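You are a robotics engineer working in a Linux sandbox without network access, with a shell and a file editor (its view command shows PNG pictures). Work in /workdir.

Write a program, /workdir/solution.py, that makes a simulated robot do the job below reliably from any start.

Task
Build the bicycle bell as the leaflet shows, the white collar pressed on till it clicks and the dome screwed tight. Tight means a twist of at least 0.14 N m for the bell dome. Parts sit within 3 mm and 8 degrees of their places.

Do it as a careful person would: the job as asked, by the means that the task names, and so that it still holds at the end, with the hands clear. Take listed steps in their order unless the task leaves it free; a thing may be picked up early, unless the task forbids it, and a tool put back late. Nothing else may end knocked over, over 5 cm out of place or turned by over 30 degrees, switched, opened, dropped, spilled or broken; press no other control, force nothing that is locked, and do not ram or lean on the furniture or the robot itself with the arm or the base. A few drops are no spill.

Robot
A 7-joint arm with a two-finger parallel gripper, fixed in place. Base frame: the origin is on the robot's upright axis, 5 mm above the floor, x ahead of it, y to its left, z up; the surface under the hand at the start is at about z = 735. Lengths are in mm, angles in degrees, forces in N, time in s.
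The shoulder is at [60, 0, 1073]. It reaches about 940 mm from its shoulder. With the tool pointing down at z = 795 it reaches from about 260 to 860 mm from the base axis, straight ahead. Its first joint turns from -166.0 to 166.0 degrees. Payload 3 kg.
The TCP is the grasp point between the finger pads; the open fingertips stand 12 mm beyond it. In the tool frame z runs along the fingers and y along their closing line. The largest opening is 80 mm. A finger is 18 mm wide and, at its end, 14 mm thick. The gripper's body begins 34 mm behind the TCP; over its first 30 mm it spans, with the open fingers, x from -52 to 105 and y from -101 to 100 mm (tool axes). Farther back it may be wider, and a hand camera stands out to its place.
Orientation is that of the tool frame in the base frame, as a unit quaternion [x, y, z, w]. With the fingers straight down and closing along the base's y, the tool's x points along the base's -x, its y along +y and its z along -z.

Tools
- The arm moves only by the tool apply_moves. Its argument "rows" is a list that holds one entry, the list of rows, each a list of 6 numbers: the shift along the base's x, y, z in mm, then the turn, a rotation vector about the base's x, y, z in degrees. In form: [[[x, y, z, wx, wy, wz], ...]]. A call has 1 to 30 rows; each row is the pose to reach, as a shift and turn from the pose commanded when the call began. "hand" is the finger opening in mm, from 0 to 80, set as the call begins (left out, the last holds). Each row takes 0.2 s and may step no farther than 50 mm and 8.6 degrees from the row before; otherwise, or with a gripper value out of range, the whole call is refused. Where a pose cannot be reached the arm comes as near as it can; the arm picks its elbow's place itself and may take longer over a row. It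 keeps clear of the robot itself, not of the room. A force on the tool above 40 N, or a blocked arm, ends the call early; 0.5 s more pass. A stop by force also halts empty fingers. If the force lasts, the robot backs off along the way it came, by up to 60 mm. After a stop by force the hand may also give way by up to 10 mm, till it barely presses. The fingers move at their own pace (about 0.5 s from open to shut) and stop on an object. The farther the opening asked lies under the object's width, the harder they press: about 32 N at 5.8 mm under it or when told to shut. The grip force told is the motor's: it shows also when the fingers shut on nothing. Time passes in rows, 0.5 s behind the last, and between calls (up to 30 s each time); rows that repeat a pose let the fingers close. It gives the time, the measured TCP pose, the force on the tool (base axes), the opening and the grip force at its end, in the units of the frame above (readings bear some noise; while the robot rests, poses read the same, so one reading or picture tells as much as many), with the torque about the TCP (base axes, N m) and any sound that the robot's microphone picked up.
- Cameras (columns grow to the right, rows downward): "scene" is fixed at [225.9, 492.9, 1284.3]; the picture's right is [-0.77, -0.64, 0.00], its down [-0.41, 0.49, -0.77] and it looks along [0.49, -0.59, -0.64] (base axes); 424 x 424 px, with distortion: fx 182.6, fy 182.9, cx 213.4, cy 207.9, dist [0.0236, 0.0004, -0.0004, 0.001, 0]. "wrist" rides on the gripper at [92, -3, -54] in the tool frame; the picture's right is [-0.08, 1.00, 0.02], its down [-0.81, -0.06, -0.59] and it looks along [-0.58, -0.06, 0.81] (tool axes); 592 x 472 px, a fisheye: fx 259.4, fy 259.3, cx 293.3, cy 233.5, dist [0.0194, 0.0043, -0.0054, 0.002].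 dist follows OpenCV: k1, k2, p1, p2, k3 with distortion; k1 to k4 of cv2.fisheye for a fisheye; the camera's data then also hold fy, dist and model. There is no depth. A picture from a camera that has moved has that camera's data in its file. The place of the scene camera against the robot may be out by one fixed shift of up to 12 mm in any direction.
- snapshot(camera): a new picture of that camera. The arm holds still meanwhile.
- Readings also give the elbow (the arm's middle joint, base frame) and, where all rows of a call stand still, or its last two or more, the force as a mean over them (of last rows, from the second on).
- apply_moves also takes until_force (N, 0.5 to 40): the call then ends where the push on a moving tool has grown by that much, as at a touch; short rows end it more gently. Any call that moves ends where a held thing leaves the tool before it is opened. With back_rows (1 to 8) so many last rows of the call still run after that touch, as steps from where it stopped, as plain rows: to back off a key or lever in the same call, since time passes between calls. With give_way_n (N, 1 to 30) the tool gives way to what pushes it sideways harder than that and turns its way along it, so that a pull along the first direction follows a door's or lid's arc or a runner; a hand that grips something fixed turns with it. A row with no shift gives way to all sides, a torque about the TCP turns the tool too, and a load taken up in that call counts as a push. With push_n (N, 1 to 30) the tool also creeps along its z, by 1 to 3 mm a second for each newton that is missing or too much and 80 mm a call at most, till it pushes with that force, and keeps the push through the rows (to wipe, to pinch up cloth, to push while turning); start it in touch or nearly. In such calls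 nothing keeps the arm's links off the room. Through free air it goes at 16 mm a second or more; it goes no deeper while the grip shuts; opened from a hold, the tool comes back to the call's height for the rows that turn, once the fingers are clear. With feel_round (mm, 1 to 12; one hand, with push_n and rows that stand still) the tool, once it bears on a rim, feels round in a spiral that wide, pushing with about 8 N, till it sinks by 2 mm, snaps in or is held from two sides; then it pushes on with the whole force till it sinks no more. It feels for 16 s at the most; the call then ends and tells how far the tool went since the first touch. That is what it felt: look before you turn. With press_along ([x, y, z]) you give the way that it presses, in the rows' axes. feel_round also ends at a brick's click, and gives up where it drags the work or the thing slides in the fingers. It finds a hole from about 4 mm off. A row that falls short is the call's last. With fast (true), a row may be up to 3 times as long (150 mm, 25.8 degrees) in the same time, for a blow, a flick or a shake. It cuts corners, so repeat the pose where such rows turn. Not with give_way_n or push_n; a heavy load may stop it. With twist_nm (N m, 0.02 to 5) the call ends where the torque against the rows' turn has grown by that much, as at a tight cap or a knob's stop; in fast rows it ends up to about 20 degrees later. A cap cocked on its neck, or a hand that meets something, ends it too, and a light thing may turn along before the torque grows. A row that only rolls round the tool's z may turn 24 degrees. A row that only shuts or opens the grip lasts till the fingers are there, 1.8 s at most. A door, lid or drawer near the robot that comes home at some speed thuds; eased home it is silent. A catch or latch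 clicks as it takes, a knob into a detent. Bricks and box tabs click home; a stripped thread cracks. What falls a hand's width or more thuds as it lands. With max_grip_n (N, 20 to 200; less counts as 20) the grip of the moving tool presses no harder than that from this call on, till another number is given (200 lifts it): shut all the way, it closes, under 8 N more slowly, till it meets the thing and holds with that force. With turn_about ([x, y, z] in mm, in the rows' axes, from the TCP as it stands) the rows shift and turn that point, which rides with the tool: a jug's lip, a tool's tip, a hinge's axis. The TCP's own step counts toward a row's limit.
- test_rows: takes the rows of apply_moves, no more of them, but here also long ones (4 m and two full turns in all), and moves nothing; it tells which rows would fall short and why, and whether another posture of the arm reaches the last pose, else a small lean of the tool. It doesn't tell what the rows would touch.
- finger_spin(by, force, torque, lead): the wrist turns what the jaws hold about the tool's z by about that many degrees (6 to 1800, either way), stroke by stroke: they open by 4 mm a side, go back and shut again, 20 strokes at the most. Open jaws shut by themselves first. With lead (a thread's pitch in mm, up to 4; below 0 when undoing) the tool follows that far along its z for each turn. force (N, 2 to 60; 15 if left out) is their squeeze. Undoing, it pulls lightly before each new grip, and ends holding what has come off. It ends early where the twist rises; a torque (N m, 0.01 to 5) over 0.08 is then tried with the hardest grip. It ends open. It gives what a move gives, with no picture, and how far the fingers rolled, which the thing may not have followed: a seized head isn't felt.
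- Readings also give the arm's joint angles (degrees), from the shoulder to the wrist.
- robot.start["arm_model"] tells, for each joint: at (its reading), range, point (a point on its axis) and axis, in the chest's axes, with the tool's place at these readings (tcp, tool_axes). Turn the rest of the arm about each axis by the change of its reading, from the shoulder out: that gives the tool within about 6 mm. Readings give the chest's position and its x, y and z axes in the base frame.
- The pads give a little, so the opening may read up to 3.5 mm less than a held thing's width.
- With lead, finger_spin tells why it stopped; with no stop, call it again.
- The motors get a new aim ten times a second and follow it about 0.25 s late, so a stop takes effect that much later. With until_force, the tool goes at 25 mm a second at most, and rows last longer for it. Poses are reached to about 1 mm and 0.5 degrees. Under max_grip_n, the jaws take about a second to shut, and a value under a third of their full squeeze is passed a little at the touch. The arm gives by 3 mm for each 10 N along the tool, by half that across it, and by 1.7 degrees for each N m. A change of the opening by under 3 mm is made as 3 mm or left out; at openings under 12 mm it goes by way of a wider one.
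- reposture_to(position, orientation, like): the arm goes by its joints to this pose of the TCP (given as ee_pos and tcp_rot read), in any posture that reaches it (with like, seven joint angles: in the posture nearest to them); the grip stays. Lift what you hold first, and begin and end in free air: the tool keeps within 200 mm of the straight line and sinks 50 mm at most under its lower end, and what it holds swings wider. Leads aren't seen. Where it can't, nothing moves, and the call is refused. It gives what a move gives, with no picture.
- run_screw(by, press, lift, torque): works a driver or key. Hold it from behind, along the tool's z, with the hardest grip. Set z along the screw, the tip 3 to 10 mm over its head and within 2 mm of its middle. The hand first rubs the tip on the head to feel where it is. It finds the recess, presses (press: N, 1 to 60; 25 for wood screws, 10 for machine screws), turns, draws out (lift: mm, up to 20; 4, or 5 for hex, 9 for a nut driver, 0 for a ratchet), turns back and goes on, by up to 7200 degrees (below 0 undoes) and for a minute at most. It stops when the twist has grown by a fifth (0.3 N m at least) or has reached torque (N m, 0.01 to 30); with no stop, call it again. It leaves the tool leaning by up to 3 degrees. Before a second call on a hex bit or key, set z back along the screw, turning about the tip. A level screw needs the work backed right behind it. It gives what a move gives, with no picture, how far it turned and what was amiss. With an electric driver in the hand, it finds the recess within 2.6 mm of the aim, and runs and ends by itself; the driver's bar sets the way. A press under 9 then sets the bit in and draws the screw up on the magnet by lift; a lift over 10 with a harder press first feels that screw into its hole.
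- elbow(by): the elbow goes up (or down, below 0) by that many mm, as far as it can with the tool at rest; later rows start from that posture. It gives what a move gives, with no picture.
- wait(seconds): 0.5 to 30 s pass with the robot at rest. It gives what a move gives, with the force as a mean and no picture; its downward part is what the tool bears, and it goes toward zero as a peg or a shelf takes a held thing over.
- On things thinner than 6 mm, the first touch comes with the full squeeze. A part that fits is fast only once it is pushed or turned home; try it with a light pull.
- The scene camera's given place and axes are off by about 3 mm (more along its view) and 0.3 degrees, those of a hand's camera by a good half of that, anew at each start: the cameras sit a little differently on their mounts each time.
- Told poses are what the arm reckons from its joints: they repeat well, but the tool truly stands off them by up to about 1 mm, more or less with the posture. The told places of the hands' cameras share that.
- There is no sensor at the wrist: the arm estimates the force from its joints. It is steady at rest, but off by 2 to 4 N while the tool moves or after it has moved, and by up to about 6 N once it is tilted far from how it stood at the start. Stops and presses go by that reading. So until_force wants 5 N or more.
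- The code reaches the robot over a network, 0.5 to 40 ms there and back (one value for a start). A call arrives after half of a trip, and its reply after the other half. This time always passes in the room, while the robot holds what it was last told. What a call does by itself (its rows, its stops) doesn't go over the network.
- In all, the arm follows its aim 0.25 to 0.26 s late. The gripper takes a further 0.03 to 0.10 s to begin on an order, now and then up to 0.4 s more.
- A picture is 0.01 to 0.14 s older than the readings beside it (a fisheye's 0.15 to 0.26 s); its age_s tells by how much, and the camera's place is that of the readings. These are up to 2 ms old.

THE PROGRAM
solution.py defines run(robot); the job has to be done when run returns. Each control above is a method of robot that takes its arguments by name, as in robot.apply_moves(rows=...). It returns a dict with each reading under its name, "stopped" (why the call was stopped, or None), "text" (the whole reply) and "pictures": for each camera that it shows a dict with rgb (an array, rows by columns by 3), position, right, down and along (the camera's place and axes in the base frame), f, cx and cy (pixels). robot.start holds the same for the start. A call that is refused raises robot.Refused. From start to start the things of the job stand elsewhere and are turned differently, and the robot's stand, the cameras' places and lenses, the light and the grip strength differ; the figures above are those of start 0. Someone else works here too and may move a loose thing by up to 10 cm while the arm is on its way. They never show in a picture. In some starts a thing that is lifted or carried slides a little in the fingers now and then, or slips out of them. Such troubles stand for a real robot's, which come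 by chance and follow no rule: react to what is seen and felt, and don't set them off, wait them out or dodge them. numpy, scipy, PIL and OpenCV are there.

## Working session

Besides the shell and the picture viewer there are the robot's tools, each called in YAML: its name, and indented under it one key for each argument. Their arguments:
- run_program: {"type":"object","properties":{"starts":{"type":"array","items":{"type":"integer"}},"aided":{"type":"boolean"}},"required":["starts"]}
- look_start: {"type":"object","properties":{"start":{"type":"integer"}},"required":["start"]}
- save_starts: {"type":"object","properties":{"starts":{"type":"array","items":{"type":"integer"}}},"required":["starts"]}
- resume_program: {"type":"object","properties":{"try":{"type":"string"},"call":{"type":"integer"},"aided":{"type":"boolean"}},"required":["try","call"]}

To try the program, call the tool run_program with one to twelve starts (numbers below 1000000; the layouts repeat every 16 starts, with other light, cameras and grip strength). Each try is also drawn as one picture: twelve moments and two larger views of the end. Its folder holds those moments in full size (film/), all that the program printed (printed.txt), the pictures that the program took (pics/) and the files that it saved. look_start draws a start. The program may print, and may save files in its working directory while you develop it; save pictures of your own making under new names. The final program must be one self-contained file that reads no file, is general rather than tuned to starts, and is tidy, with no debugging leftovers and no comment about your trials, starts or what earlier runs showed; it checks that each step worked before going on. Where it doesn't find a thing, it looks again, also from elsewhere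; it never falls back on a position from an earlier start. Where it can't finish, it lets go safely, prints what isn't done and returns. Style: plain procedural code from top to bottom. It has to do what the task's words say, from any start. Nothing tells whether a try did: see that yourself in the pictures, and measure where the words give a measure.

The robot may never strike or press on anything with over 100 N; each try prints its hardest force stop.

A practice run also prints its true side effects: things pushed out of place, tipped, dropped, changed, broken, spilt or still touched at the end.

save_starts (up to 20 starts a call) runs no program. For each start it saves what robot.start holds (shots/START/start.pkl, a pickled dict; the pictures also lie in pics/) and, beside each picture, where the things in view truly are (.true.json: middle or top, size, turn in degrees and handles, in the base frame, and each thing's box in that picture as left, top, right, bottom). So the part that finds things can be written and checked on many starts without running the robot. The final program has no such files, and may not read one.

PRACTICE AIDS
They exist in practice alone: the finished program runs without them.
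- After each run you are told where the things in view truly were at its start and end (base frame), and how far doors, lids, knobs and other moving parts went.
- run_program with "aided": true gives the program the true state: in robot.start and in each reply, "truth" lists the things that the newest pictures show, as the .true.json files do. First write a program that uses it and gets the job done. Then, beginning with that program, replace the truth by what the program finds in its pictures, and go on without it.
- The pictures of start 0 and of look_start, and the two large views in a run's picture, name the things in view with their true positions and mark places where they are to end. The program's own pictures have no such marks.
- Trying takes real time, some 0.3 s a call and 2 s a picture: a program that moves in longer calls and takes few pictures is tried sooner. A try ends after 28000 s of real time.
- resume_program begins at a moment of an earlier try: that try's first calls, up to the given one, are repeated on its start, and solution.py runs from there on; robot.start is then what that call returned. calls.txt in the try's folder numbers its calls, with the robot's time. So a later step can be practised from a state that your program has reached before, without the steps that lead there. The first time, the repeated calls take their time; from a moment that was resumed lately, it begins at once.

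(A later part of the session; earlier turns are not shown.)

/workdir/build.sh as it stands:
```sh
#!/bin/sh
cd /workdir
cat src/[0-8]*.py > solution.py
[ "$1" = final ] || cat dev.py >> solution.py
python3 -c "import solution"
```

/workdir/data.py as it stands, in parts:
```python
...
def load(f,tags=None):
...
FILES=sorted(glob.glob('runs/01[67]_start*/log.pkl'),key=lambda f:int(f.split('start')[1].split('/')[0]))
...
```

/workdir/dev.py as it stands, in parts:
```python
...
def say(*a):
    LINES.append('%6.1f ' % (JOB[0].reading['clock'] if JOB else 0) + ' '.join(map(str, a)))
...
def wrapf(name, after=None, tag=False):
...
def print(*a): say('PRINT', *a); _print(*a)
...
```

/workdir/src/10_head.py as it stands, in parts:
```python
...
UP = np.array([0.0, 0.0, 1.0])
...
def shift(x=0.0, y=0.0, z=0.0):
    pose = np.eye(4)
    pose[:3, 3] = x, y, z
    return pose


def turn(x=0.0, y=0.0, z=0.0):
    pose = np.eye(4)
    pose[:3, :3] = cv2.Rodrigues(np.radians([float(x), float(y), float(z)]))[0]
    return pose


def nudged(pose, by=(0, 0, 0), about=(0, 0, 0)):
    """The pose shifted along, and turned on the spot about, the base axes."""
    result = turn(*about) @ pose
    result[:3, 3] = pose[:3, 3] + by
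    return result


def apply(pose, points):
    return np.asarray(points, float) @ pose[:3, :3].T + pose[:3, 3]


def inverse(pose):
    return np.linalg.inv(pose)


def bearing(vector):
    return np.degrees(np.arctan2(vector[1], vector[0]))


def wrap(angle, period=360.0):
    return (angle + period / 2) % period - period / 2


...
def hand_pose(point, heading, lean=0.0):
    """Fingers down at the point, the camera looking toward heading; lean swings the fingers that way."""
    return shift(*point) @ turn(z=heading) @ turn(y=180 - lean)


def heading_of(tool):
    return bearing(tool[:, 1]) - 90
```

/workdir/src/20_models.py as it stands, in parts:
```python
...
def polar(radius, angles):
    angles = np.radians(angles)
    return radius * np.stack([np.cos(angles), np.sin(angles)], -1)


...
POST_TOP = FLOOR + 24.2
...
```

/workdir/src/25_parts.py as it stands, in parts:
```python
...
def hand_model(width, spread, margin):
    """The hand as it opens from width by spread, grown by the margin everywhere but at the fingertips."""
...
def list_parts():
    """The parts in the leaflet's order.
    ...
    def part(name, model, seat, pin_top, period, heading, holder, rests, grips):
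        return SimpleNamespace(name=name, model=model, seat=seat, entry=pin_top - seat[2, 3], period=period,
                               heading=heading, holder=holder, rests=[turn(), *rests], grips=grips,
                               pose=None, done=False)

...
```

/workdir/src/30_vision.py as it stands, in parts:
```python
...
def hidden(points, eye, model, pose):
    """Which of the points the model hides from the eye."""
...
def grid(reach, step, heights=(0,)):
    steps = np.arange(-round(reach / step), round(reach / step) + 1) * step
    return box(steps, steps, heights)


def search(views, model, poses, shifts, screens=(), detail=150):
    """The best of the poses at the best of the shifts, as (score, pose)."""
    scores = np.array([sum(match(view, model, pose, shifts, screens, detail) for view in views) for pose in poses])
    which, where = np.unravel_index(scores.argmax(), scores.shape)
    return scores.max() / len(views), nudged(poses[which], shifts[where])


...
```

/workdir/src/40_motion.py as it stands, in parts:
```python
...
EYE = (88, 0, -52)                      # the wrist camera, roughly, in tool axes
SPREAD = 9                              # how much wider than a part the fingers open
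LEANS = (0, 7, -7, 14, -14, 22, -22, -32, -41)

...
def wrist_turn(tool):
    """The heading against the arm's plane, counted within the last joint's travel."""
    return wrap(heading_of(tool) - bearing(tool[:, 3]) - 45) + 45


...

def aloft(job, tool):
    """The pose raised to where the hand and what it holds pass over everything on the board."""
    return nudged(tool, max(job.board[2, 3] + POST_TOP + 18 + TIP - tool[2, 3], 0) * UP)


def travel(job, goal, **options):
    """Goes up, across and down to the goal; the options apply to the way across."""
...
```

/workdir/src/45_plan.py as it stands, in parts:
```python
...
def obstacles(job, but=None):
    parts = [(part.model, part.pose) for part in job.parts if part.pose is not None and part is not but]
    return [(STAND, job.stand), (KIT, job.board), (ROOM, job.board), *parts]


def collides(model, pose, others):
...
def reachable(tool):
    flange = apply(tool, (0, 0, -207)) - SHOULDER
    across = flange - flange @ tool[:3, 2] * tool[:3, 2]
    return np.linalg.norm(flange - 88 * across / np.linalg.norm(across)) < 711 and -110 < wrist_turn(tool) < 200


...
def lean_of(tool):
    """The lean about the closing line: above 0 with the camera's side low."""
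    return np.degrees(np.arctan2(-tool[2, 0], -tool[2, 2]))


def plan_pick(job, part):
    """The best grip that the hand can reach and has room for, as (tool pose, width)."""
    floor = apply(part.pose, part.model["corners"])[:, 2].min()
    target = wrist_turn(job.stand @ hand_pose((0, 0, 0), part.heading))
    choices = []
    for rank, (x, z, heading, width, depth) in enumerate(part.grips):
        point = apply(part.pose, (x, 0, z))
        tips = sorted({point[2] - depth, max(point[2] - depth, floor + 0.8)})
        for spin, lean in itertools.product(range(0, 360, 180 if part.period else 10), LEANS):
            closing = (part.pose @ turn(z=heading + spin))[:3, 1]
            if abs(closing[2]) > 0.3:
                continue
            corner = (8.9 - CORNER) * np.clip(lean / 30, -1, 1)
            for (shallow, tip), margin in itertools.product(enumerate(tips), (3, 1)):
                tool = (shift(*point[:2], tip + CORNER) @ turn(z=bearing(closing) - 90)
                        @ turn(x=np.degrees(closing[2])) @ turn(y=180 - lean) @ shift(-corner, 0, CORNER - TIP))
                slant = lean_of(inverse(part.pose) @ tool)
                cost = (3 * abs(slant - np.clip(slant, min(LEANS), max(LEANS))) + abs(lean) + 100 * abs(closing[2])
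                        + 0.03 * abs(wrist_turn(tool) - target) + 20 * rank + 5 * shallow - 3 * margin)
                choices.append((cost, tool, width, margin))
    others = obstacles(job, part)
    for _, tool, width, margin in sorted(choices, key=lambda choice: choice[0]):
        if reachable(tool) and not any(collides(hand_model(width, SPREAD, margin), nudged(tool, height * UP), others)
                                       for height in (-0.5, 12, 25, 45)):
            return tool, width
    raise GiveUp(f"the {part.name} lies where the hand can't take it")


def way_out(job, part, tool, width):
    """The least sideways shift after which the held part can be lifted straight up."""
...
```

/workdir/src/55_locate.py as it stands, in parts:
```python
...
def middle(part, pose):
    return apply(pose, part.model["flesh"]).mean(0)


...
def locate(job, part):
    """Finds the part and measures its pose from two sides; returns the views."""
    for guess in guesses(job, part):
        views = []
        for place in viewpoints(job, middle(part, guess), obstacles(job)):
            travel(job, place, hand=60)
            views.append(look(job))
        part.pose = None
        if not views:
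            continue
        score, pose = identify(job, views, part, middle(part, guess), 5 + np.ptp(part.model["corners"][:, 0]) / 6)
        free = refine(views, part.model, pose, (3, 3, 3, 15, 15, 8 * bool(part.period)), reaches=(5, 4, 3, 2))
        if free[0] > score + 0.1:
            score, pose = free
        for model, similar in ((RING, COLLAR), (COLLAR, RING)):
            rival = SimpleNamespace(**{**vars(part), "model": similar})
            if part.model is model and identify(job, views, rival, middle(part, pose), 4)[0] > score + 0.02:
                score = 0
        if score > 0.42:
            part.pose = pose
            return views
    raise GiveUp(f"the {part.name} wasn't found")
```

```bash
cd /workdir && cat src/60_steps.py dev.py
```

```text
# ---------------------------------------------------------------- the steps of the job

def fingers(job):
    return hand_model(round(job.reading["grip_width"]), 0, 0), job.tool


def grip(job, part, width):
    """Shuts the fingers on the part and keeps its pose in the hand."""
    reading = set_fingers(job, 0)
    if not width - 4 < reading < width + 2:
        set_fingers(job, min(max(reading, width) + SPREAD, 80))
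        raise Mishap(f"the fingers shut to {reading} mm")
    job.hold, job.width = inverse(job.tool) @ part.pose, width
    x, z = next(way[:2] for way in part.grips if way[3] == width)
    job.hold[1, 3] -= apply(job.hold, (x, 0, z))[1]


def let_go(job, part, spread=5):
    part.pose, job.hold = job.tool @ job.hold, None
    set_fingers(job, job.width + spread)


def pick(job, part):
    locate(job, part)
    tool, width = plan_pick(job, part)
    above = apply(part.pose, part.model["corners"])[:, 2].max() + TIP + 12 - tool[2, 3]
    travel(job, nudged(tool, above * UP), hand=width + SPREAD)
    screens = [fingers(job), (STAND, job.stand), (KIT, job.board)]
    view = look(job)
    if not hidden(middle(part, part.pose)[None], view["pose"][:3, 3], STAND, job.stand).any():
        score, pose = search([view], part.model, [part.pose], grid(4, 0.5), screens)
        if score < 0.2 or np.linalg.norm(difference(pose, part.pose)) > 2.5:
            raise Mishap("it isn't where it was a moment ago")
    align(job, nudged(tool, 3 * UP), slack=1.2)
    if lower(job, tool[2, 3]) > 2:
        raise Mishap("the fingers met something on the way down")
    grip(job, part, width)
    aside = way_out(job, part, tool, width)
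    part.pose = None
    lift(job, 3 if aside.any() else 10, hold=1)
    if aside.any():
        step(job, [*aside, 0, 0, 0], hold=1)


def check_hold(job, part, view):
    """Measures whether the part has slid or tipped in the fingers."""
    screens = [fingers(job)]
    pivot = job.tool @ shift(z=TIP - 2)
    tips = range(-24, 25, 2) if part.model is LEVER else [0]
    poses = [pivot @ turn(y=tip) @ inverse(pivot) @ job.tool @ job.hold for tip in tips]
    before = search([view], part.model, [job.tool @ job.hold], grid(0, 1, np.arange(-0.8, 0.9, 0.2)), screens)[0]
    score, pose = search([view], part.model, poses, grid(0, 1, np.arange(-8, 2, 0.2)), screens)
    if score > before + 0.06:
        job.hold = inverse(job.tool) @ pose


def place(job, part):
    """Carries the held part to its pin, feeds it on and lets go."""
    for looked in range(3):
        plan = plan_place(job, part)
        if plan is None:
            raise Mishap("it has to be taken another way")
        if looked == 2:
            break
        if looked:
            view = look(job)
            if not track_stand(job, view, [fingers(job), (part.model, job.tool @ job.hold)]):
                raise Mishap("the stand isn't where it was")
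            check_hold(job, part, view)
        else:
            travel(job, aloft(job, plan[0]))
    tool, short = plan
    for offset in [(0, 0), *polar(1.1, [0, 180, 90, 270]), *polar(2.0, range(0, 360, 45))]:
        aim = nudged(tool, apply(turn(z=heading_of(tool)), (*offset, part.entry + 2.5)))
        align(job, aim, slack=1.2)
        if lower(job, tool[2, 3] + short) + short < part.entry - 2:
            return let_go(job, part)
        lift(job, 3, hold=1)
    raise Mishap("it didn't go onto its pin")


def set_down(job, part):
    tool = plan_set_down(job, part)
    travel(job, nudged(tool, 8 * UP))
    lift(job, 0, hold=2)
    lower(job, tool[2, 3])
    let_go(job, part, SPREAD)


def seat_error(job, view, part):
    """The part's height over its seat and its turn from it, or None if it isn't on its pin."""
    screens = [(STAND, job.stand)] + [(p.model, p.pose) for p in job.parts if p.done and p is not part]
    seat = job.stand @ part.seat
    poses = [seat @ turn(z=yaw) for yaw in (range(-90, 90, 3) if part.period else [0])]
    rough = search([view], part.model, poses, grid(0.4, 0.4, np.arange(-4, part.entry + 1, 0.5)), screens)[1]
    score, pose = refine([view], part.model, rough, (0.1, 0.1, 2, 0, 0, 3 * bool(part.period)), screens, (2, 1.5))
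    if score < 0.25:
        return None
    part.pose = pose
    return difference(seat, pose)[[2, 5]]


def is_seated(job, part):
    view = view_of_stand(job, [(part.model, part.seat)])
    error = seat_error(job, view, part)
    return error is not None and error[0] < (12 if part.model is COLLAR else 2.2) and abs(error[1]) < 4.5


def fit(job, part):
    """Puts the part on its pin; tries again, from wherever it then lies, till it is seen to sit there."""
    for _ in range(8):
        try:
            pick(job, part)
            place(job, part)
        except Mishap as mishap:
            print(f"{part.name}: {mishap}")
        try:
            if job.hold is not None:
                set_down(job, part)
            elif is_seated(job, part):
                part.done = True
                return
        except Mishap as mishap:
            print(f"{part.name}: {mishap}")
    raise GiveUp(f"the {part.name} could not be put in its place")


def press_collar(job, collar):
    """Pushes on the collar's top, one finger each side of the post, till it clicks."""
    for limit in (28, 32, 34):
        tool = job.stand @ hand_pose((0, 0, POST_TOP + TIP + 2), 180)
        travel(job, nudged(tool, 4 * UP), hand=7.5)
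        align(job, tool, slack=1.2)
        free = job.reading["force"][2]
        for _ in range(40):
            reading = lift(job, -1.0, hold=1)
            if reading.get("heard") and "thud" not in reading["heard"] or reading["force"][2] - free > limit:
                break
        lift(job, 25)
        if reading.get("heard") and "thud" not in reading["heard"]:
            return
        view_of_stand(job)
    print("collar: pressed hard three times, but no click was heard")


def screw_dome(job, dome):
    """Turns the dome clockwise, stroke by stroke, till the twist stands well above that of free running."""
    twists, turned, rise = [], 0, 0.0
    while turned < 9 * 360:
        rim = max(dome.seat[2, 3] - turned / 360 * PITCH, DOME_HOME)
        dome.pose = job.stand @ shift(z=rim)
        tool = dome.pose @ hand_pose((0, 0, TIP + 2), dome.heading)
        if twists:
            step(job, difference(job.tool, tool) * [0, 0, 0, 0, 0, 1], pace=11)
        else:
            travel(job, tool, hand=58 + SPREAD)
        align(job, tool)
        grip(job, dome, 58)
        lift(job, -1.2)
        end, tight = turned + 100, False
        while turned < end and not tight:
            angle = min(4 if rise > 0.09 else 20 if turned < 900 else 10, end - turned)
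            twists.append(step(job, [0, 0, 0, 0, 0, -angle], pace=10)["wrist_torque"][2])
            turned += angle
            free = twists[-45:-5] if len(twists) > 12 else [0, 0.5]
            rise = twists[-1] - np.median(free)
            tight = np.mean(twists[-3:]) - np.median(free) > 0.18 + np.std(free)
        lift(job, 1.0)
        let_go(job, dome, SPREAD)
        if tight:
            return
    raise GiveUp("the dome doesn't get tight")


def clear_away(job):
    """Puts down whatever is held and takes the hand away from the work."""
    if job.hold is not None:
        set_down(job, next(part for part in job.parts if not part.done))
    if job.stand is not None:
        look_at_board(job)


def run(robot):
    job = SimpleNamespace(robot=robot, parts=list_parts(), mount=np.eye(4), board=None, stand=None, blue=None,
                          hold=None, width=0)
    note(job, robot.start)
    lever, gear, arm, left_ring, right_ring, collar, dome = job.parts
    try:
        survey(job)
        for part in (lever, gear, arm):
            fit(job, part)
        for ring in (left_ring, right_ring):
            ring.seat = turn(z=wrap(difference(job.stand, arm.pose)[5], 180)) @ ring.seat
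            fit(job, ring)
        fit(job, collar)
        press_collar(job, collar)
        fit(job, dome)
        screw_dome(job, dome)
        print("The bell is built.", seat_error(job, view_of_stand(job), dome))
    except (GiveUp, Mishap, robot.Refused) as trouble:
        print(f"Stopped: {trouble}. Not done:", ", ".join(part.name for part in job.parts if not part.done))
    clear_away(job)


# ======== development logging
import pickle, time, traceback
np.set_printoptions(suppress=True, precision=2, linewidth=170)
LOG = []; OUT = {'log': LOG}; TAG = ['survey']; JOB = []; LINES = []
def P4(p): return np.r_[p[:3, 3], bearing(p[:, 0]), tilt_of(p)].round(1).tolist()
def say(*a):
    LINES.append('%6.1f ' % (JOB[0].reading['clock'] if JOB else 0) + ' '.join(map(str, a)))
class Spy:
    def __init__(s, r): s.r = r
    def __getattr__(s, k): return getattr(s.r, k)
    def snapshot(s, **k):
        r = s.r.snapshot(**k); j = JOB[0]
        LOG.append(dict(j.reading, tag=TAG[-1], pictures=r['pictures'], truth=r.get('truth'), hold=j.hold, stand=j.stand, poses=[p.pose for p in j.parts], done=[p.done for p in j.parts]))
        return r
    def apply_moves(s, **k):
        r = s.r.apply_moves(**k)
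        if r.get('heard'): say('HEARD', r['heard'], TAG[-1])
        if r['stopped']: say('STOPPED', r['stopped'], TAG[-1], 'at', P4(inverse(JOB[0].board) @ shift(*r['ee_pos']))[:3])
        if np.linalg.norm(r['force']) > 10 and 'press' not in TAG[-1]: say('FORCE', r['force'], TAG[-1])
        OUT.setdefault('moves', []).append((r['clock'], TAG[-1], k['rows'][0][-1], r['ee_pos'], r['force'], r['wrist_torque'], r['grip_width']))
        return r
def wrapf(name, after=None, tag=False):
    f = globals()[name]
    def g(*a, **k):
        if tag: TAG.append(name + (' ' + a[1].name if len(a) > 1 and hasattr(a[1], 'name') else ''))
        t = time.process_time()
        try: r = f(*a, **k)
        finally:
            if tag: TAG.pop()
        if after: after(r, *a)
        return r
    globals()[name] = g
_note = note
def note(job, r):
    JOB[:] = [job]; return _note(job, r)
LAST = {}
wrapf('refine', lambda r, *a: LAST.update(refine=r[0]))
wrapf('search', lambda r, *a: (LAST.update(search2=LAST.get('search'), search=r[0]), TAG[-1].startswith('pick') and say(' pregrasp %.2f' % r[0], difference(a[2][0], r[1])[:3])))
B4 = lambda p: P4(inverse(JOB[0].board) @ p)
for n in ('calibrate', 'pick', 'place', 'set_down', 'press_collar', 'screw_dome', 'is_seated'): wrapf(n, tag=True)
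wrapf('identify', lambda r, j, v, p, *a: len(v) > 1 and say(' identify', p.name, '%.2f' % r[0], B4(r[1])))
wrapf('sightings', lambda r, j, v, p: say(' sightings', p.name, [B4(x) for x in r[:3]]))
wrapf('locate', lambda r, j, p: say('located', p.name, B4(p.pose)), True)
wrapf('plan_pick', lambda r, j, p: say(' plan_pick', B4(r[0])[:3], 'head %.0f lean %.0f' % (heading_of(inverse(j.board) @ r[0]), lean_of(r[0])), r[1]))
wrapf('plan_place', lambda r, j, p: say(' plan_place', r and ('head %.0f lean %.0f' % (heading_of(inverse(j.stand) @ r[0]), lean_of(r[0])), float(r[1]))))
wrapf('grip', lambda r, j, p, w: 'screw' in TAG[-1] or say(' grip', j.reading['grip_width'], P4(j.hold)))
wrapf('lower', lambda r, j, l: say(' lower left %.1f' % r, j.reading['force']))
wrapf('way_out', lambda r, *a: r.any() and say(' way_out', r))
wrapf('check_hold', lambda r, j, p, v: say(' hold %.2f %.2f' % (LAST['search2'], LAST['search']), P4(j.hold)))
wrapf('track_stand', lambda r, j, *a: say(' stand %.2f' % LAST['refine'], B4(j.stand)))
wrapf('seat_error', lambda r, j, v, p: say('seat', p.name, '%.2f' % LAST['refine'], r))
_print = print
def print(*a): say('PRINT', *a); _print(*a)
_run = run
def run(robot):
    try: _run(Spy(robot))
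    except Exception: _print(traceback.format_exc()[-900:])
    finally:
        j = JOB[0]; OUT.update(mount=j.mount, stand=j.stand, board=j.board, blue=j.blue)
        pickle.dump(OUT, open('log.pkl', 'wb')); open('log.txt', 'w').write('\n'.join(LINES) + '\n')
```

```bash
cd /workdir && cat runs/018_start2/log.txt; head -70 runs/018_start7/log.txt; cat eng.py data.py cam.py; ls runs | tail -30
```

```text
  29.0  sightings lever [[-180.1, -48.2, 8.3, 144.4, 0.0], [-180.1, -48.2, 8.3, 144.4, 0.0], [386.8, -12.1, -12.0, -64.2, 0.0]]
  29.0  sightings dome [[177.2, -2.8, 0.0, 82.1, 0.0]]
  46.1  identify lever 0.58 [-179.8, -48.4, 8.3, 145.1, 0.0]
  46.1 located lever [-179.8, -48.4, 8.3, 145.1, 0.0]
  46.1  plan_pick [-176.5, -50.7, 22.3] head -215 lean 0 9
  57.4  pregrasp 0.60 [0.5 0.5 0. ]
  61.3  lower left 0.0 [-3.0, 2.0, 2.0]
  63.6  grip 8.3 [-4.0, -0.0, 14.4, 179.9, 179.7]
  64.8  plan_place ('head 61 lean -0', 2.0)
  70.3  plan_place ('head 61 lean -0', 2.0)
  71.8  stand 0.58 [0.4, 10.4, 0.0, -0.0, 0.0]
  71.8  hold 0.60 0.61 [-4.0, -0.0, 14.4, 179.9, 179.7]
  71.8  plan_place ('head 61 lean -0', 2.0)
  81.1  lower left 0.0 [-1.1, 1.8, 2.2]
  87.0  stand 0.53 [0.2, 10.6, 0.0, -0.1, 0.0]
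  87.0 seat lever 0.52 [-0.82  0.48]
  97.5 located gear [-104.5, 50.2, 9.1, 82.1, 0.0]
  97.5  plan_pick [-104.5, 50.3, 23.0] head -248 lean 7 19.5
 107.9  pregrasp 0.69 [ 0.  -0.5  0. ]
 112.7  lower left 0.0 [-0.8, -0.6, 1.9]
 114.8  grip 17.4 [1.4, -0.0, 13.5, -150.0, 173.1]
 116.0  plan_place ('head 90 lean 7', 3.0)
 119.5  plan_place ('head 90 lean 7', 3.0)
 121.0  stand 0.56 [0.4, 10.5, 0.0, -0.2, 0.0]
 121.0  hold 0.74 0.74 [1.4, -0.0, 13.5, -150.0, 173.1]
 121.0  plan_place ('head 90 lean 7', 3.0)
 128.0  lower left 0.0 [-2.3, -0.6, -1.2]
 133.2  stand 0.60 [0.5, 10.9, 0.0, 0.1, 0.0]
 133.2 seat gear 0.52 [0.67 0.  ]
 136.8  sightings striker arm [[-167.4, 50.3, 9.1, -165.2, 0.0], [-167.4, 50.3, 9.1, -165.2, 0.0]]
 141.8  sightings striker arm [[-169.0, 50.5, 9.1, -160.0, 0.0], [-169.0, 50.5, 9.1, -160.0, 0.0]]
 149.8  sightings striker arm [[-168.0, 49.5, 9.1, -162.5, 0.0], [-168.0, 49.5, 9.1, -162.5, 0.0]]
 155.0  sightings striker arm [[-167.7, 50.6, 9.1, -165.1, 0.0], [-167.7, 50.6, 9.1, -165.1, 0.0]]
 159.8  sightings striker arm [[-167.7, 49.3, 9.1, -163.6, 0.0], [-167.7, 49.3, 9.1, -163.6, 0.0]]
 159.8 PRINT Stopped: the striker arm wasn't found. Not done: striker arm, left ring, right ring, collar, dome
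  30.1  sightings lever [[-154.1, -52.4, 8.3, 16.4, 0.0], [-151.9, -52.5, 8.3, 15.2, 0.0], [388.9, -107.7, -12.0, 91.2, 0.0]]
  30.1  sightings dome [[204.8, 8.0, 0.0, 95.5, 0.0]]
  47.4  identify lever 0.67 [-153.7, -52.1, 8.3, 15.7, 0.0]
  47.4 located lever [-153.7, -52.1, 8.3, 15.7, 0.0]
  47.4  plan_pick [-157.6, -53.2, 22.3] head 16 lean 0 9
  60.2  pregrasp 0.67 [0. 0. 0.]
  67.5  lower left 0.0 [1.6, 0.6, 1.8]
  69.8  grip 8.2 [-4.2, 0.0, 14.0, 180.0, 179.8]
  71.0  plan_place ('head 61 lean 0', 2.5)
  75.0  plan_place ('head 61 lean 0', 2.5)
  76.5  stand 0.55 [-0.1, 10.3, 0.0, -0.1, 0.0]
  76.5  hold 0.28 0.30 [-4.2, 0.0, 14.0, 180.0, 179.8]
  76.5  plan_place ('head 61 lean 0', 2.5)
  85.1  lower left 0.0 [1.9, -0.9, 2.5]
  91.1  stand 0.55 [-0.4, 10.3, 0.0, -0.2, 0.0]
  91.1 seat lever 0.51 [-1.05 -3.07]
 104.5  identify gear 0.43 [-105.4, 50.1, 9.1, 95.5, 0.0]
 104.5 located gear [-105.4, 50.1, 9.1, 95.5, 0.0]
 104.5  plan_pick [-105.4, 50.1, 22.9] head -254 lean 0 19.5
 111.1  pregrasp 0.62 [ 0.  -0.5  0. ]
 116.6  lower left 0.0 [1.8, 0.8, 1.1]
 119.0  grip 17.3 [0.3, 0.0, 13.2, -170.4, 179.8]
 120.1  plan_place ('head 90 lean 0', 3.0)
 123.7  plan_place ('head 90 lean 0', 3.0)
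 125.2  stand 0.58 [-0.4, 10.3, 0.0, -0.4, 0.0]
 125.2  hold 0.59 0.59 [0.3, 0.0, 13.2, -170.4, 179.8]
 125.2  plan_place ('head 90 lean 0', 3.0)
 136.8  lower left 0.0 [2.8, 0.8, 3.1]
 141.8  stand 0.65 [-0.3, 10.2, 0.0, -0.3, 0.0]
 141.8 seat gear 0.37 [-0.61  0.  ]
 152.6 located striker arm [-168.3, 49.9, 9.1, 175.2, 0.0]
 152.6  plan_pick [-168.3, 50.0, 25.8] head 85 lean 14 43
 165.9  pregrasp 0.67 [0. 0. 0.]
 174.5  lower left 0.0 [1.2, 1.1, 2.2]
 176.8  grip 42.2 [4.0, 0.0, 16.1, 90.1, 165.8]
 177.9  plan_place ('head -270 lean 14', 0.5)
 181.8  plan_place ('head -270 lean 14', 0.5)
 183.3  stand 0.56 [-0.3, 10.4, 0.0, -0.5, 0.0]
 183.3  hold 0.63 0.63 [4.0, 0.0, 16.1, 90.1, 165.8]
 183.3  plan_place ('head -270 lean 14', 0.5)
 213.3  lower left 0.7 [1.1, 0.8, 1.8]
 218.3  stand 0.69 [-0.3, 10.4, 0.0, -0.1, 0.0]
 218.3 seat striker arm 0.55 [-1.07 -0.22]
 231.7  identify left ring 0.87 [163.1, -54.4, 10.1, 95.5, 0.0]
 231.7  identify left ring 0.60 [162.5, -55.5, 10.1, 95.5, 0.0]
 231.7 located left ring [163.1, -54.4, 10.1, 95.5, 0.0]
 231.7  plan_pick [163.1, -54.4, 20.1] head -194 lean 0 13
 241.2  pregrasp 0.72 [0. 0. 0.]
 249.8  lower left 0.0 [2.6, 1.1, 0.8]
 252.1  grip 11.9 [-0.3, 0.0, 10.2, -110.0, 179.8]
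 253.2  plan_place ('head -180 lean -0', 0.0)
 257.1  plan_place ('head -180 lean -0', 0.0)
 258.6  stand 0.63 [-0.4, 10.4, 0.0, 0.0, 0.0]
 258.6  hold 0.63 0.63 [-0.3, 0.0, 10.2, -110.0, 179.8]
 258.6  plan_place ('head -180 lean -0', 0.0)
 268.8  lower left 0.0 [0.3, -0.3, 1.9]
 276.6  stand 0.58 [-0.1, 10.2, 0.0, 0.1, 0.0]
 276.6 seat left ring 0.54 [-0.35  0.  ]
 289.4  identify right ring 0.83 [107.0, -54.4, 10.1, 95.5, 0.0]
 289.4  identify right ring 0.67 [107.2, -55.2, 10.1, 95.5, 0.0]
 289.4 located right ring [107.0, -54.4, 10.1, 95.5, 0.0]
 289.4  plan_pick [107.0, -54.4, 20.1] head -194 lean 0 13
 298.8  pregrasp 0.72 [0.5 0.5 0. ]
 311.4  lower left 0.0 [1.4, -0.7, 1.3]
 313.7  grip 12.2 [-0.3, 0.0, 9.8, -109.6, 179.8]
 314.8  plan_place ('head -180 lean -0', 0.0)
 318.4  plan_place ('head -180 lean -0', 0.0)
 319.9  stand 0.60 [-0.3, 10.3, 0.0, -0.1, 0.0]
 319.9  hold 0.52 0.55 [-0.3, 0.0, 9.8, -109.6, 179.8]
 319.9  plan_place ('head -180 lean -0', 0.0)
import glob, pickle, json, time
for _f in sorted(glob.glob('/workdir/src/[0-8]*.py')): exec(compile(open(_f).read(), _f, 'exec'))
np.set_printoptions(suppress=True, precision=2, linewidth=170)
from cam import tile, save
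def show(view, items, centre=None, half=40, size=300, screens=(), text='', gamma=.75):
    centre = items[0][1][:3,3] if centre is None else np.array(centre,float)
    u, v = np.round(project(view, centre)); s = size / 2 / half
    M = np.array([[1 / s, 0, u - half - .5 + .5 / s], [0, 1 / s, v - half - .5 + .5 / s]])
    im = cv2.warpAffine((255*(view['rgb']/255)**gamma).astype(np.uint8), M, (size, size), flags=cv2.INTER_CUBIC | cv2.WARP_INVERSE_MAP)
    for (m, p), col in zip(items, itertools.cycle([(0,255,0),(255,0,255),(255,255,0),(0,255,255)])):
        for q in (project(view, apply(p, seen_edges(view, m, p, screens)[:, 0])) - [u - half - .5, v - half - .5]) * s - .5:
            cv2.circle(im, tuple(np.round(q).astype(int)), 0 if s<2 else 1, col, -1)
    cv2.putText(im, text, (3, 14), 0, .45, (255, 255, 0), 1)
    return im
def P4(p): return np.r_[p[:3,3], bearing(p[:,0])].round(2)
from eng import *
def VW(l,mount):
    v=make_view(l['pictures']['wrist']); v['pose']=v['told']@mount
    v['tool']=np.eye(4); v['tool'][:3,:3]=Rotation.from_quat(l['tcp_rot']).as_matrix(); v['tool'][:3,3]=l['ee_pos']; v['width']=l['grip_width']
    v['pads']=[v['tool']@turn(z=s)@shift(y=v['width']/2) for s in (0,180)]; v['truth']=l.get('truth'); v['tag']=l['tag']
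    return v
def load(f,tags=None):
    o=pickle.load(open(f,'rb')); V={}
    for l in o['log']:
        if tags is None or l['tag'] in tags: V.setdefault(l['tag'],[]).append(VW(l,o['mount']))
    ov=VW([l for l in o['log'] if l['tag']=='survey'][-1],o['mount'])
    o['blue']=np.median(sample(ov['rgb'],project(ov,apply(o['stand']@shift(y=-10),box(range(-120,120,8),range(-110,-50,8),[0])))[None])[0],0)
    for vs in V.values():
        for v in vs: v['blue']=o['blue']
    o['V']=V; o['board']=o['stand']@shift(y=-10); o['T']={t['name']:t for l in o['log'] for t in (l['truth'] or [])}; o['n']=int(f.split('start')[1].split('/')[0]); return o
FILES=sorted(glob.glob('runs/01[67]_start*/log.pkl'),key=lambda f:int(f.split('start')[1].split('/')[0]))
def top(v,board,h=0,xs=(-260,260),ys=(-150,150),res=1.):
    X,Y=np.meshgrid(np.arange(*xs,res),np.arange(ys[1],ys[0],-res))
    return np.clip(sample(v['rgb'],project(v,apply(board,np.dstack([X,Y,0*X+h]))),cv2.INTER_CUBIC),0,255).astype(np.uint8)
import numpy as np, cv2
def axes(c): return np.array([c['right'], c['down'], c['along']], float)
def project(c, P):
    Q = (np.asarray(P, float) - np.asarray(c['position'], float)) @ axes(c).T
    k = c['dist']
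    if c['model'] == 'fisheye':
        r = np.hypot(Q[..., 0], Q[..., 1]) + 1e-9
        t = np.arctan2(r, Q[..., 2]); t2 = t * t
        s = t * (1 + t2 * (k[0] + t2 * (k[1] + t2 * (k[2] + t2 * k[3])))) / r
        x, y = Q[..., 0] * s, Q[..., 1] * s
    else:
        a, b = Q[..., 0] / Q[..., 2], Q[..., 1] / Q[..., 2]; r2 = a * a + b * b
        s = 1 + r2 * (k[0] + r2 * (k[1] + r2 * k[4]))
        x = a * s + 2 * k[2] * a * b + k[3] * (r2 + 2 * a * a); y = b * s + k[2] * (r2 + 2 * b * b) + 2 * k[3] * a * b
    return np.stack([c['f'] * x + c['cx'], c['fy'] * y + c['cy']], -1)
def ray(c, uv):
    uv = np.asarray(uv, float)
    x = (uv[..., 0] - c['cx']) / c['f']; y = (uv[..., 1] - c['cy']) / c['fy']
    d = np.hypot(x, y) + 1e-12; t = d.copy(); k = c['dist']
    for _ in range(8):
        t2 = t * t; t = d / (1 + t2 * (k[0] + t2 * (k[1] + t2 * (k[2] + t2 * k[3]))))
    return np.stack([np.sin(t) * x / d, np.sin(t) * y / d, np.cos(t)], -1) @ axes(c)
def tri(cs, uvs):
    A = np.zeros((3, 3)); b = np.zeros(3)
    for c, uv in zip(cs, uvs):
        d = ray(c, uv); d /= np.linalg.norm(d); M = np.eye(3) - np.outer(d, d); A += M; b += M @ np.asarray(c['position'], float)
    p = np.linalg.solve(A, b)
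    return p, [np.round(project(c, p) - uv, 1) for c, uv in zip(cs, uvs)]
def plane(c, o, ex, ey, w, h, res):
    u = (np.arange(int(w / res)) + .5) * res - w / 2; v = h / 2 - (np.arange(int(h / res)) + .5) * res
    P = np.asarray(o, float) + u[None, :, None] * np.asarray(ex) + v[:, None, None] * np.asarray(ey)
    m = project(c, P).astype(np.float32)
    return cv2.remap(c['rgb'], m[..., 0], m[..., 1], cv2.INTER_CUBIC)
def crop(c, P, half, scale, grid=0):
    u, v = np.round(project(c, P)).astype(int)
    M = np.array([[1 / scale, 0, u - half - .5 + .5 / scale], [0, 1 / scale, v - half - .5 + .5 / scale]])
    n = int(2 * half * scale)
    im = cv2.warpAffine(c['rgb'], M, (n, n), flags=cv2.INTER_CUBIC | cv2.WARP_INVERSE_MAP)
    cv2.putText(im, f'{u-half},{v-half}', (3, 14), 0, .5, (255, 255, 0), 1)
    return im, lambda Q: (project(c, Q) - [u - half - .5, v - half - .5]) * scale - .5
def tile(ims, cols):
    ims = list(ims)
    while len(ims) % cols: ims.append(np.zeros_like(ims[0]))
    return np.vstack([np.hstack(ims[i:i + cols]) for i in range(0, len(ims), cols)])
def save(im, name='my/a.png'):
    cv2.imwrite(name, np.ascontiguousarray(im[..., ::-1]) if im.ndim == 3 else im)
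003_start11
004_start11
005_start11
006_start11
007_start11
008_start11
009_start11
010_start11
011_start11
012_start11
013_start11
014_start27
014_start43
015_start43
016_start12
016_start7
017_start0
017_start1
017_start10
017_start13
017_start14
017_start2
017_start3
017_start4
017_start5
017_start6
017_start8
017_start9
018_start2
018_start7
```

View /workdir/start0/pics/000_wrist.png

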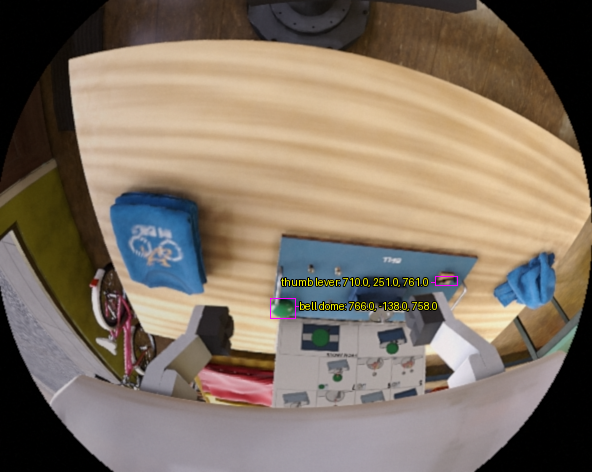

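```bash
cd /workdir && python3 - <<'E'
import re
def sub(f,a,b):
    s=open(f).read(); assert s.count(a)==1,(f,a,s.count(a)); open(f,'w').write(s.replace(a,b))
def func(f,name,new):
    s=open(f).read(); m=re.search(r'^def %s\(.*?(?=^\n\n|\Z)'%name,s,re.S|re.M); assert m,name
    open(f,'w').write(s[:m.start()]+new.strip('\n')+'\n'+s[m.end():])
open('ed.py','w').write('''import re
def sub(f,a,b):
    f=__import__('glob').glob('/workdir/src/%s*'%f)[0] if f[0].isdigit() else f
    s=open(f).read(); assert s.count(a)==1,(f,a,s.count(a)); open(f,'w').write(s.replace(a,b))
def func(name,new):
    for f in __import__('glob').glob('/workdir/src/*.py'):
        s=open(f).read(); m=re.search(r'^def %s\\(.*?(?=^\\n\\n|\\Z)'%name,s,re.S|re.M)
        if m:
            open(f,'w').write(s[:m.start()]+(new.strip('\\n')+'\\n'+s[m.end():] if new else s[m.end()+2:])); return
    assert 0,name
''')
from ed import *
func('viewpoints','''
def viewpoints(job, point):
    """Up to two places of the hand that give close, unhindered views of the point from different sides."""
    others, places = obstacles(job), []
    for (ahead, height, lean), side in itertools.product(STANCES, (30, -30, 90, -90, 60, -60, 120, 150, 0)):
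        tool = shift(*point) @ turn(z=bearing(point) + side) @ hand_pose((ahead, 0, height), 0, lean)
        eye = apply(tool, EYE)
        if (all(abs(wrist_turn(tool) - wrist_turn(place)) > 45 for place in places) and reachable(tool)
                and not collides(hand_model(60, 0, 4), tool, others)
                and not any(hidden(point + grid(5, 5, [6]), eye, *other).mean() > 0.3 for other in others[:2])):
            places.append(tool)
        if len(places) == 2:
            break
    return places
''')
sub('40','''LEANS = (0, 7''','''STANCES = ((35, 50, 0), (0, 50, 0), (35, 75, 0), (0, 75, 0), (30, 75, 12), (25, 90, 24), (0, 100, 0), (0, 130, 0),
           (0, 130, 24))                # for a close look: how far past the point, how high, and the lean
LEANS = (0, 7''')
func('aloft','''
def aloft(job, tool):
    """The pose raised to where the hand and what it holds pass over everything on the board."""
    lowest = apply(tool, hand_model(60, 0, 1)["corners"])[:, 2].min()
    return nudged(tool, max(job.board[2, 3] + POST_TOP + 18 - lowest, 0) * UP)
''')
func('way_out','')
sub('45','''def plan_pick(job, part):
    """The best grip that the hand can reach and has room for, as (tool pose, width)."""
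''','''def ways_out(job, part):
    """The paths, the shortest first, on which the part gets out from under whatever overhangs it."""
    paths, others = [], obstacles(job)[:2]
    roomy = part.pose @ np.diag([1.08, 1.08, 1, 1])
    for length, direction in [(0, 0), *itertools.product((12, 24, 36, 48), range(0, 360, 30))]:
        aside = job.board[:3, :2] @ polar(length, direction)
        path = [aside * share + 3 * UP for share in (0, 0.3, 0.7, 1)] + [aside + up * UP for up in (10, 20, 30, 40)]
        if not any(collides(part.model, nudged(roomy if by[2] > 3 else part.pose, by), others) for by in path):
            paths.append(path)
            if not length:
                break
    return paths or [[40 * UP]]


def plan_pick(job, part):
    """The best grip that the hand can reach and has room for, as (tool pose, width, shift before lifting)."""
''')
sub('45','''    others = obstacles(job, part)
    for _, tool, width, margin in sorted''','''    others, paths = obstacles(job, part), ways_out(job, part)
    for _, tool, width, margin in sorted''')
sub('45','''            return tool, width
''','''            for path in paths:
                if not any(collides(hand_model(width, 0, 1), nudged(tool, by), others) for by in path):
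                    return tool, width, path[-1][:2]
''')
sub('55','viewpoints(job, middle(part, guess), obstacles(job))','viewpoints(job, middle(part, guess))')
sub('60','''    tool, width = plan_pick(job, part)''','''    tool, width, aside = plan_pick(job, part)''')
sub('60','''    aside = way_out(job, part, tool, width)
''','')
sub('60','''[*aside, 0, 0, 0]''','''[*aside, 0, 0, 0, 0]''')
sub('dev.py',"""wrapf('way_out', lambda r, *a: r.any() and say(' way_out', r))\n""","")
sub('dev.py',"lean_of(r[0])), r[1]))","lean_of(r[0])), r[1], r[2] if r[2].any() else ''))")
E
./build.sh; cat > t9.py <<'E'
from data import *
for f in FILES:
    o=load(f,['x']); job=SimpleNamespace(parts=list_parts(),board=o['board'],stand=o['stand'],hold=None)
    for p in job.parts:
        if p.holder is not None: p.pose=job.board@shift(*p.holder)
    T=o['T']; d=T['bell dome']; c=d.get('middle') or d.get('top')
    job.parts[-1].pose=shift(c[0],c[1],job.board[2,3])
    s=''
    for p in job.parts[1:]:
        t=time.time(); v=viewpoints(job,middle(p,p.pose))
        try: r=plan_pick(job,p); r='h%.0f l%.0f'%(wrap(heading_of(inverse(job.board)@r[0])),lean_of(r[0]))+(' %s'%r[2].round() if r[2].any() else '')
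        except GiveUp: r='NONE'
        s+=' | %s %s %s %.1fs'%(p.name[:3],[round(lean_of(x)) for x in v],r,time.time()-t); p.pose=None
    print(o['n'],s)
E
python3 t9.py
```

```text
Traceback (most recent call last):
  File "/workdir/t9.py", line 7, in <module>
    job.parts[-1].pose=shift(c[0],c[1],job.board[2,3])
                             ~^^^
TypeError: 'NoneType' object is not subscriptable
```

```bash
cd /workdir && python3 -c "
from data import *
o=load(FILES[0],['x'])
for k,v in o['T'].items(): print(k,v)
"
```

```text
thumb lever {'name': 'thumb lever', 'centre': [710.0, 251.0, 761.0], 'size': [32.0, 49.0, 12.0], 'yaw': -147.0, 'tilt': 0, 'foot_top_z': [755.0, 767.0]}
bell dome {'name': 'bell dome', 'centre': [766.0, -138.0, 758.0], 'size': [58.0, 58.0, 22.0], 'yaw': -72.0, 'tilt': 0, 'foot_top_z': [747.0, 770.0]}
gear wheel {'name': 'gear wheel', 'centre': [799.0, 174.0, 759.0], 'size': [19.0, 19.0, 6.0], 'yaw': 67.0, 'tilt': 0, 'foot_top_z': [756.0, 762.0]}
striker arm {'name': 'striker arm', 'centre': [812.0, 236.0, 764.0], 'size': [43.0, 12.0, 16.0], 'yaw': -24.0, 'tilt': 0, 'foot_top_z': [756.0, 772.0]}
striker ring {'name': 'striker ring', 'centre': [640.0, -66.0, 759.0], 'size': [13.0, 13.0, 4.0], 'yaw': 95.0, 'tilt': 0, 'foot_top_z': [757.0, 761.0]}
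retaining collar {'name': 'retaining collar', 'centre': [756.0, -26.0, 761.0], 'size': [12.0, 12.0, 7.0], 'yaw': -12.0, 'tilt': 0, 'foot_top_z': [757.0, 764.0]}
bell stand {'name': 'bell stand', 'centre': [738.0, 80.0, 791.0], 'size': [120.0, 84.0, 86.0], 'yaw': -102.0, 'tilt': 0, 'foot_top_z': [747.0, 834.0]}
bell kit board {'name': 'bell kit board', 'centre': [728.0, 82.0, 759.0], 'size': [460.0, 240.0, 47.0], 'yaw': -102.0, 'tilt': 0, 'foot_top_z': [735.0, 783.0]}
bell leaflet {'name': 'bell leaflet', 'centre': [957.0, 33.0, 868.0], 'size': [420.0, 193.0, 265.0], 'yaw': -102.0, 'tilt': 0, 'foot_top_z': [735.0, 1001.0]}
blue t-shirt {'name': 'blue t-shirt', 'centre': [770.0, 582.0, 767.0], 'corners': [[721.0, 691.0, 742.0], [682.0, 652.0, 740.0], [795.0, 456.0, 746.0], [858.0, 517.0, 737.0]], 'top_z': 844.0, 'own_corners': [[693.0, 591.0, 737.0], [765.0, 586.0, 737.0], [799.0, 473.0, 736.0], [733.0, 667.0, 736.0]], 'lies_open': 0.2, 'neck': [848.0, 541.0, 741.0]}
folded blue t-shirt {'name': 'folded blue t-shirt', 'centre': [565.0, -368.0, 745.0], 'size': [189.0, 229.0, 21.0], 'yaw': -103.0, 'tilt': 0, 'foot_top_z': [733.0, 758.0]}
```

```bash
cd /workdir && sed -i "s/c=d.get('middle') or d.get('top')/c=d['centre']/" t9.py && python3 t9.py
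```

```text
0  | gea [0, 0] h110 l0 0.1s | str [0, 0] h90 l0 0.1s | lef [0, 0] h170 l0 0.1s | rig [0, 0] h170 l0 0.1s | col [0, 0] h70 l0 0.1s | dom [0, 0] h92 l0 0.1s
1  | gea [0, 0] h110 l0 0.1s | str [0, 0] h90 l0 0.1s | lef [0, 0] h-150 l0 0.1s | rig [0, 0] h170 l0 0.1s | col [0, 12] h70 l7 0.1s | dom [0, 0] h29 l7 0.1s
2  | gea [0, 12] h110 l7 0.1s | str [24, 24] h90 l22 0.1s | lef [0, 0] h-150 l0 0.1s | rig [0, 0] h170 l0 0.1s | col [0, 0] h70 l0 0.1s | dom [0, 0] h32 l0 0.1s
3  | gea [0, 0] h110 l7 0.1s | str [24, 24] h90 l22 0.1s | lef [0, 0] h160 l0 0.1s | rig [0, 0] h170 l0 0.1s | col [0, 0] h70 l0 0.1s | dom [0, 0] h163 l0 [10.  7.] 1.9s
4  | gea [0, 0] h110 l0 0.1s | str [0, 0] h90 l0 0.1s | lef [0, 0] h170 l0 0.1s | rig [0, 0] h170 l0 0.1s | col [0, 0] h70 l0 0.1s | dom [0, 0] h103 l0 0.1s
5  | gea [0, 0] h110 l0 0.1s | str [0, 12] h90 l7 0.1s | lef [0, 0] h170 l0 0.1s | rig [0, 0] h170 l0 0.1s | col [0, 0] h70 l0 0.1s | dom [0, 0] h66 l0 0.1s
6  | gea [0, 0] h110 l0 0.1s | str [0, 12] h90 l7 0.1s | lef [0, 0] h170 l0 0.1s | rig [0, 0] h170 l0 0.1s | col [0, 0] h70 l0 0.1s | dom [0, 0] h88 l0 0.1s
7  | gea [0, 0] h110 l0 0.1s | str [0, 24] h90 l7 0.1s | lef [0, 0] h170 l0 0.1s | rig [0, 0] h170 l0 0.1s | col [0, 0] h70 l0 0.1s | dom [0, 0] h176 l0 [14. 20.] 3.9s
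8  | gea [0, 0] h110 l0 0.1s | str [0, 0] h90 l0 0.1s | lef [0, 0] h170 l0 0.1s | rig [0, 0] h170 l0 0.1s | col [0, 0] h70 l0 0.1s | dom [0, 0] h146 l0 0.1s
9  | gea [0, 0] h110 l0 0.1s | str [0, 0] h90 l0 0.1s | lef [0, 0] h-160 l0 0.1s | rig [0, 0] h170 l0 0.1s | col [0, 0] h70 l0 0.1s | dom [0, 0] h22 l0 0.1s
10  | gea [0, 0] h110 l0 0.1s | str [0, 0] h90 l0 0.1s | lef [0, 0] h170 l0 0.1s | rig [0, 0] h170 l0 0.1s | col [0, 0] h-150 l0 0.2s | dom [0, 0] h83 l0 0.1s
12  | gea [0, 0] h110 l0 0.1s | str [0, 0] h90 l0 0.1s | lef [0, 0] h170 l0 0.1s | rig [0, 0] h170 l0 0.1s | col [0, 0] h70 l0 0.1s | dom [0, 0] h92 l0 0.1s
13  | gea [0, 0] h110 l0 0.1s | str [0, 0] h90 l0 0.1s | lef [0, 0] h170 l0 0.1s | rig [0, 0] h170 l0 0.1s | col [0, 0] h70 l0 0.1s | dom [0, 0] h92 l0 0.1s
14  | gea [0, 0] h110 l0 0.1s | str [0, 24] h90 l14 0.1s | lef [0, 0] h170 l0 0.1s | rig [0, 0] h170 l0 0.1s | col [0, 0] h70 l0 0.1s | dom [0, 0] h93 l0 0.1s
```

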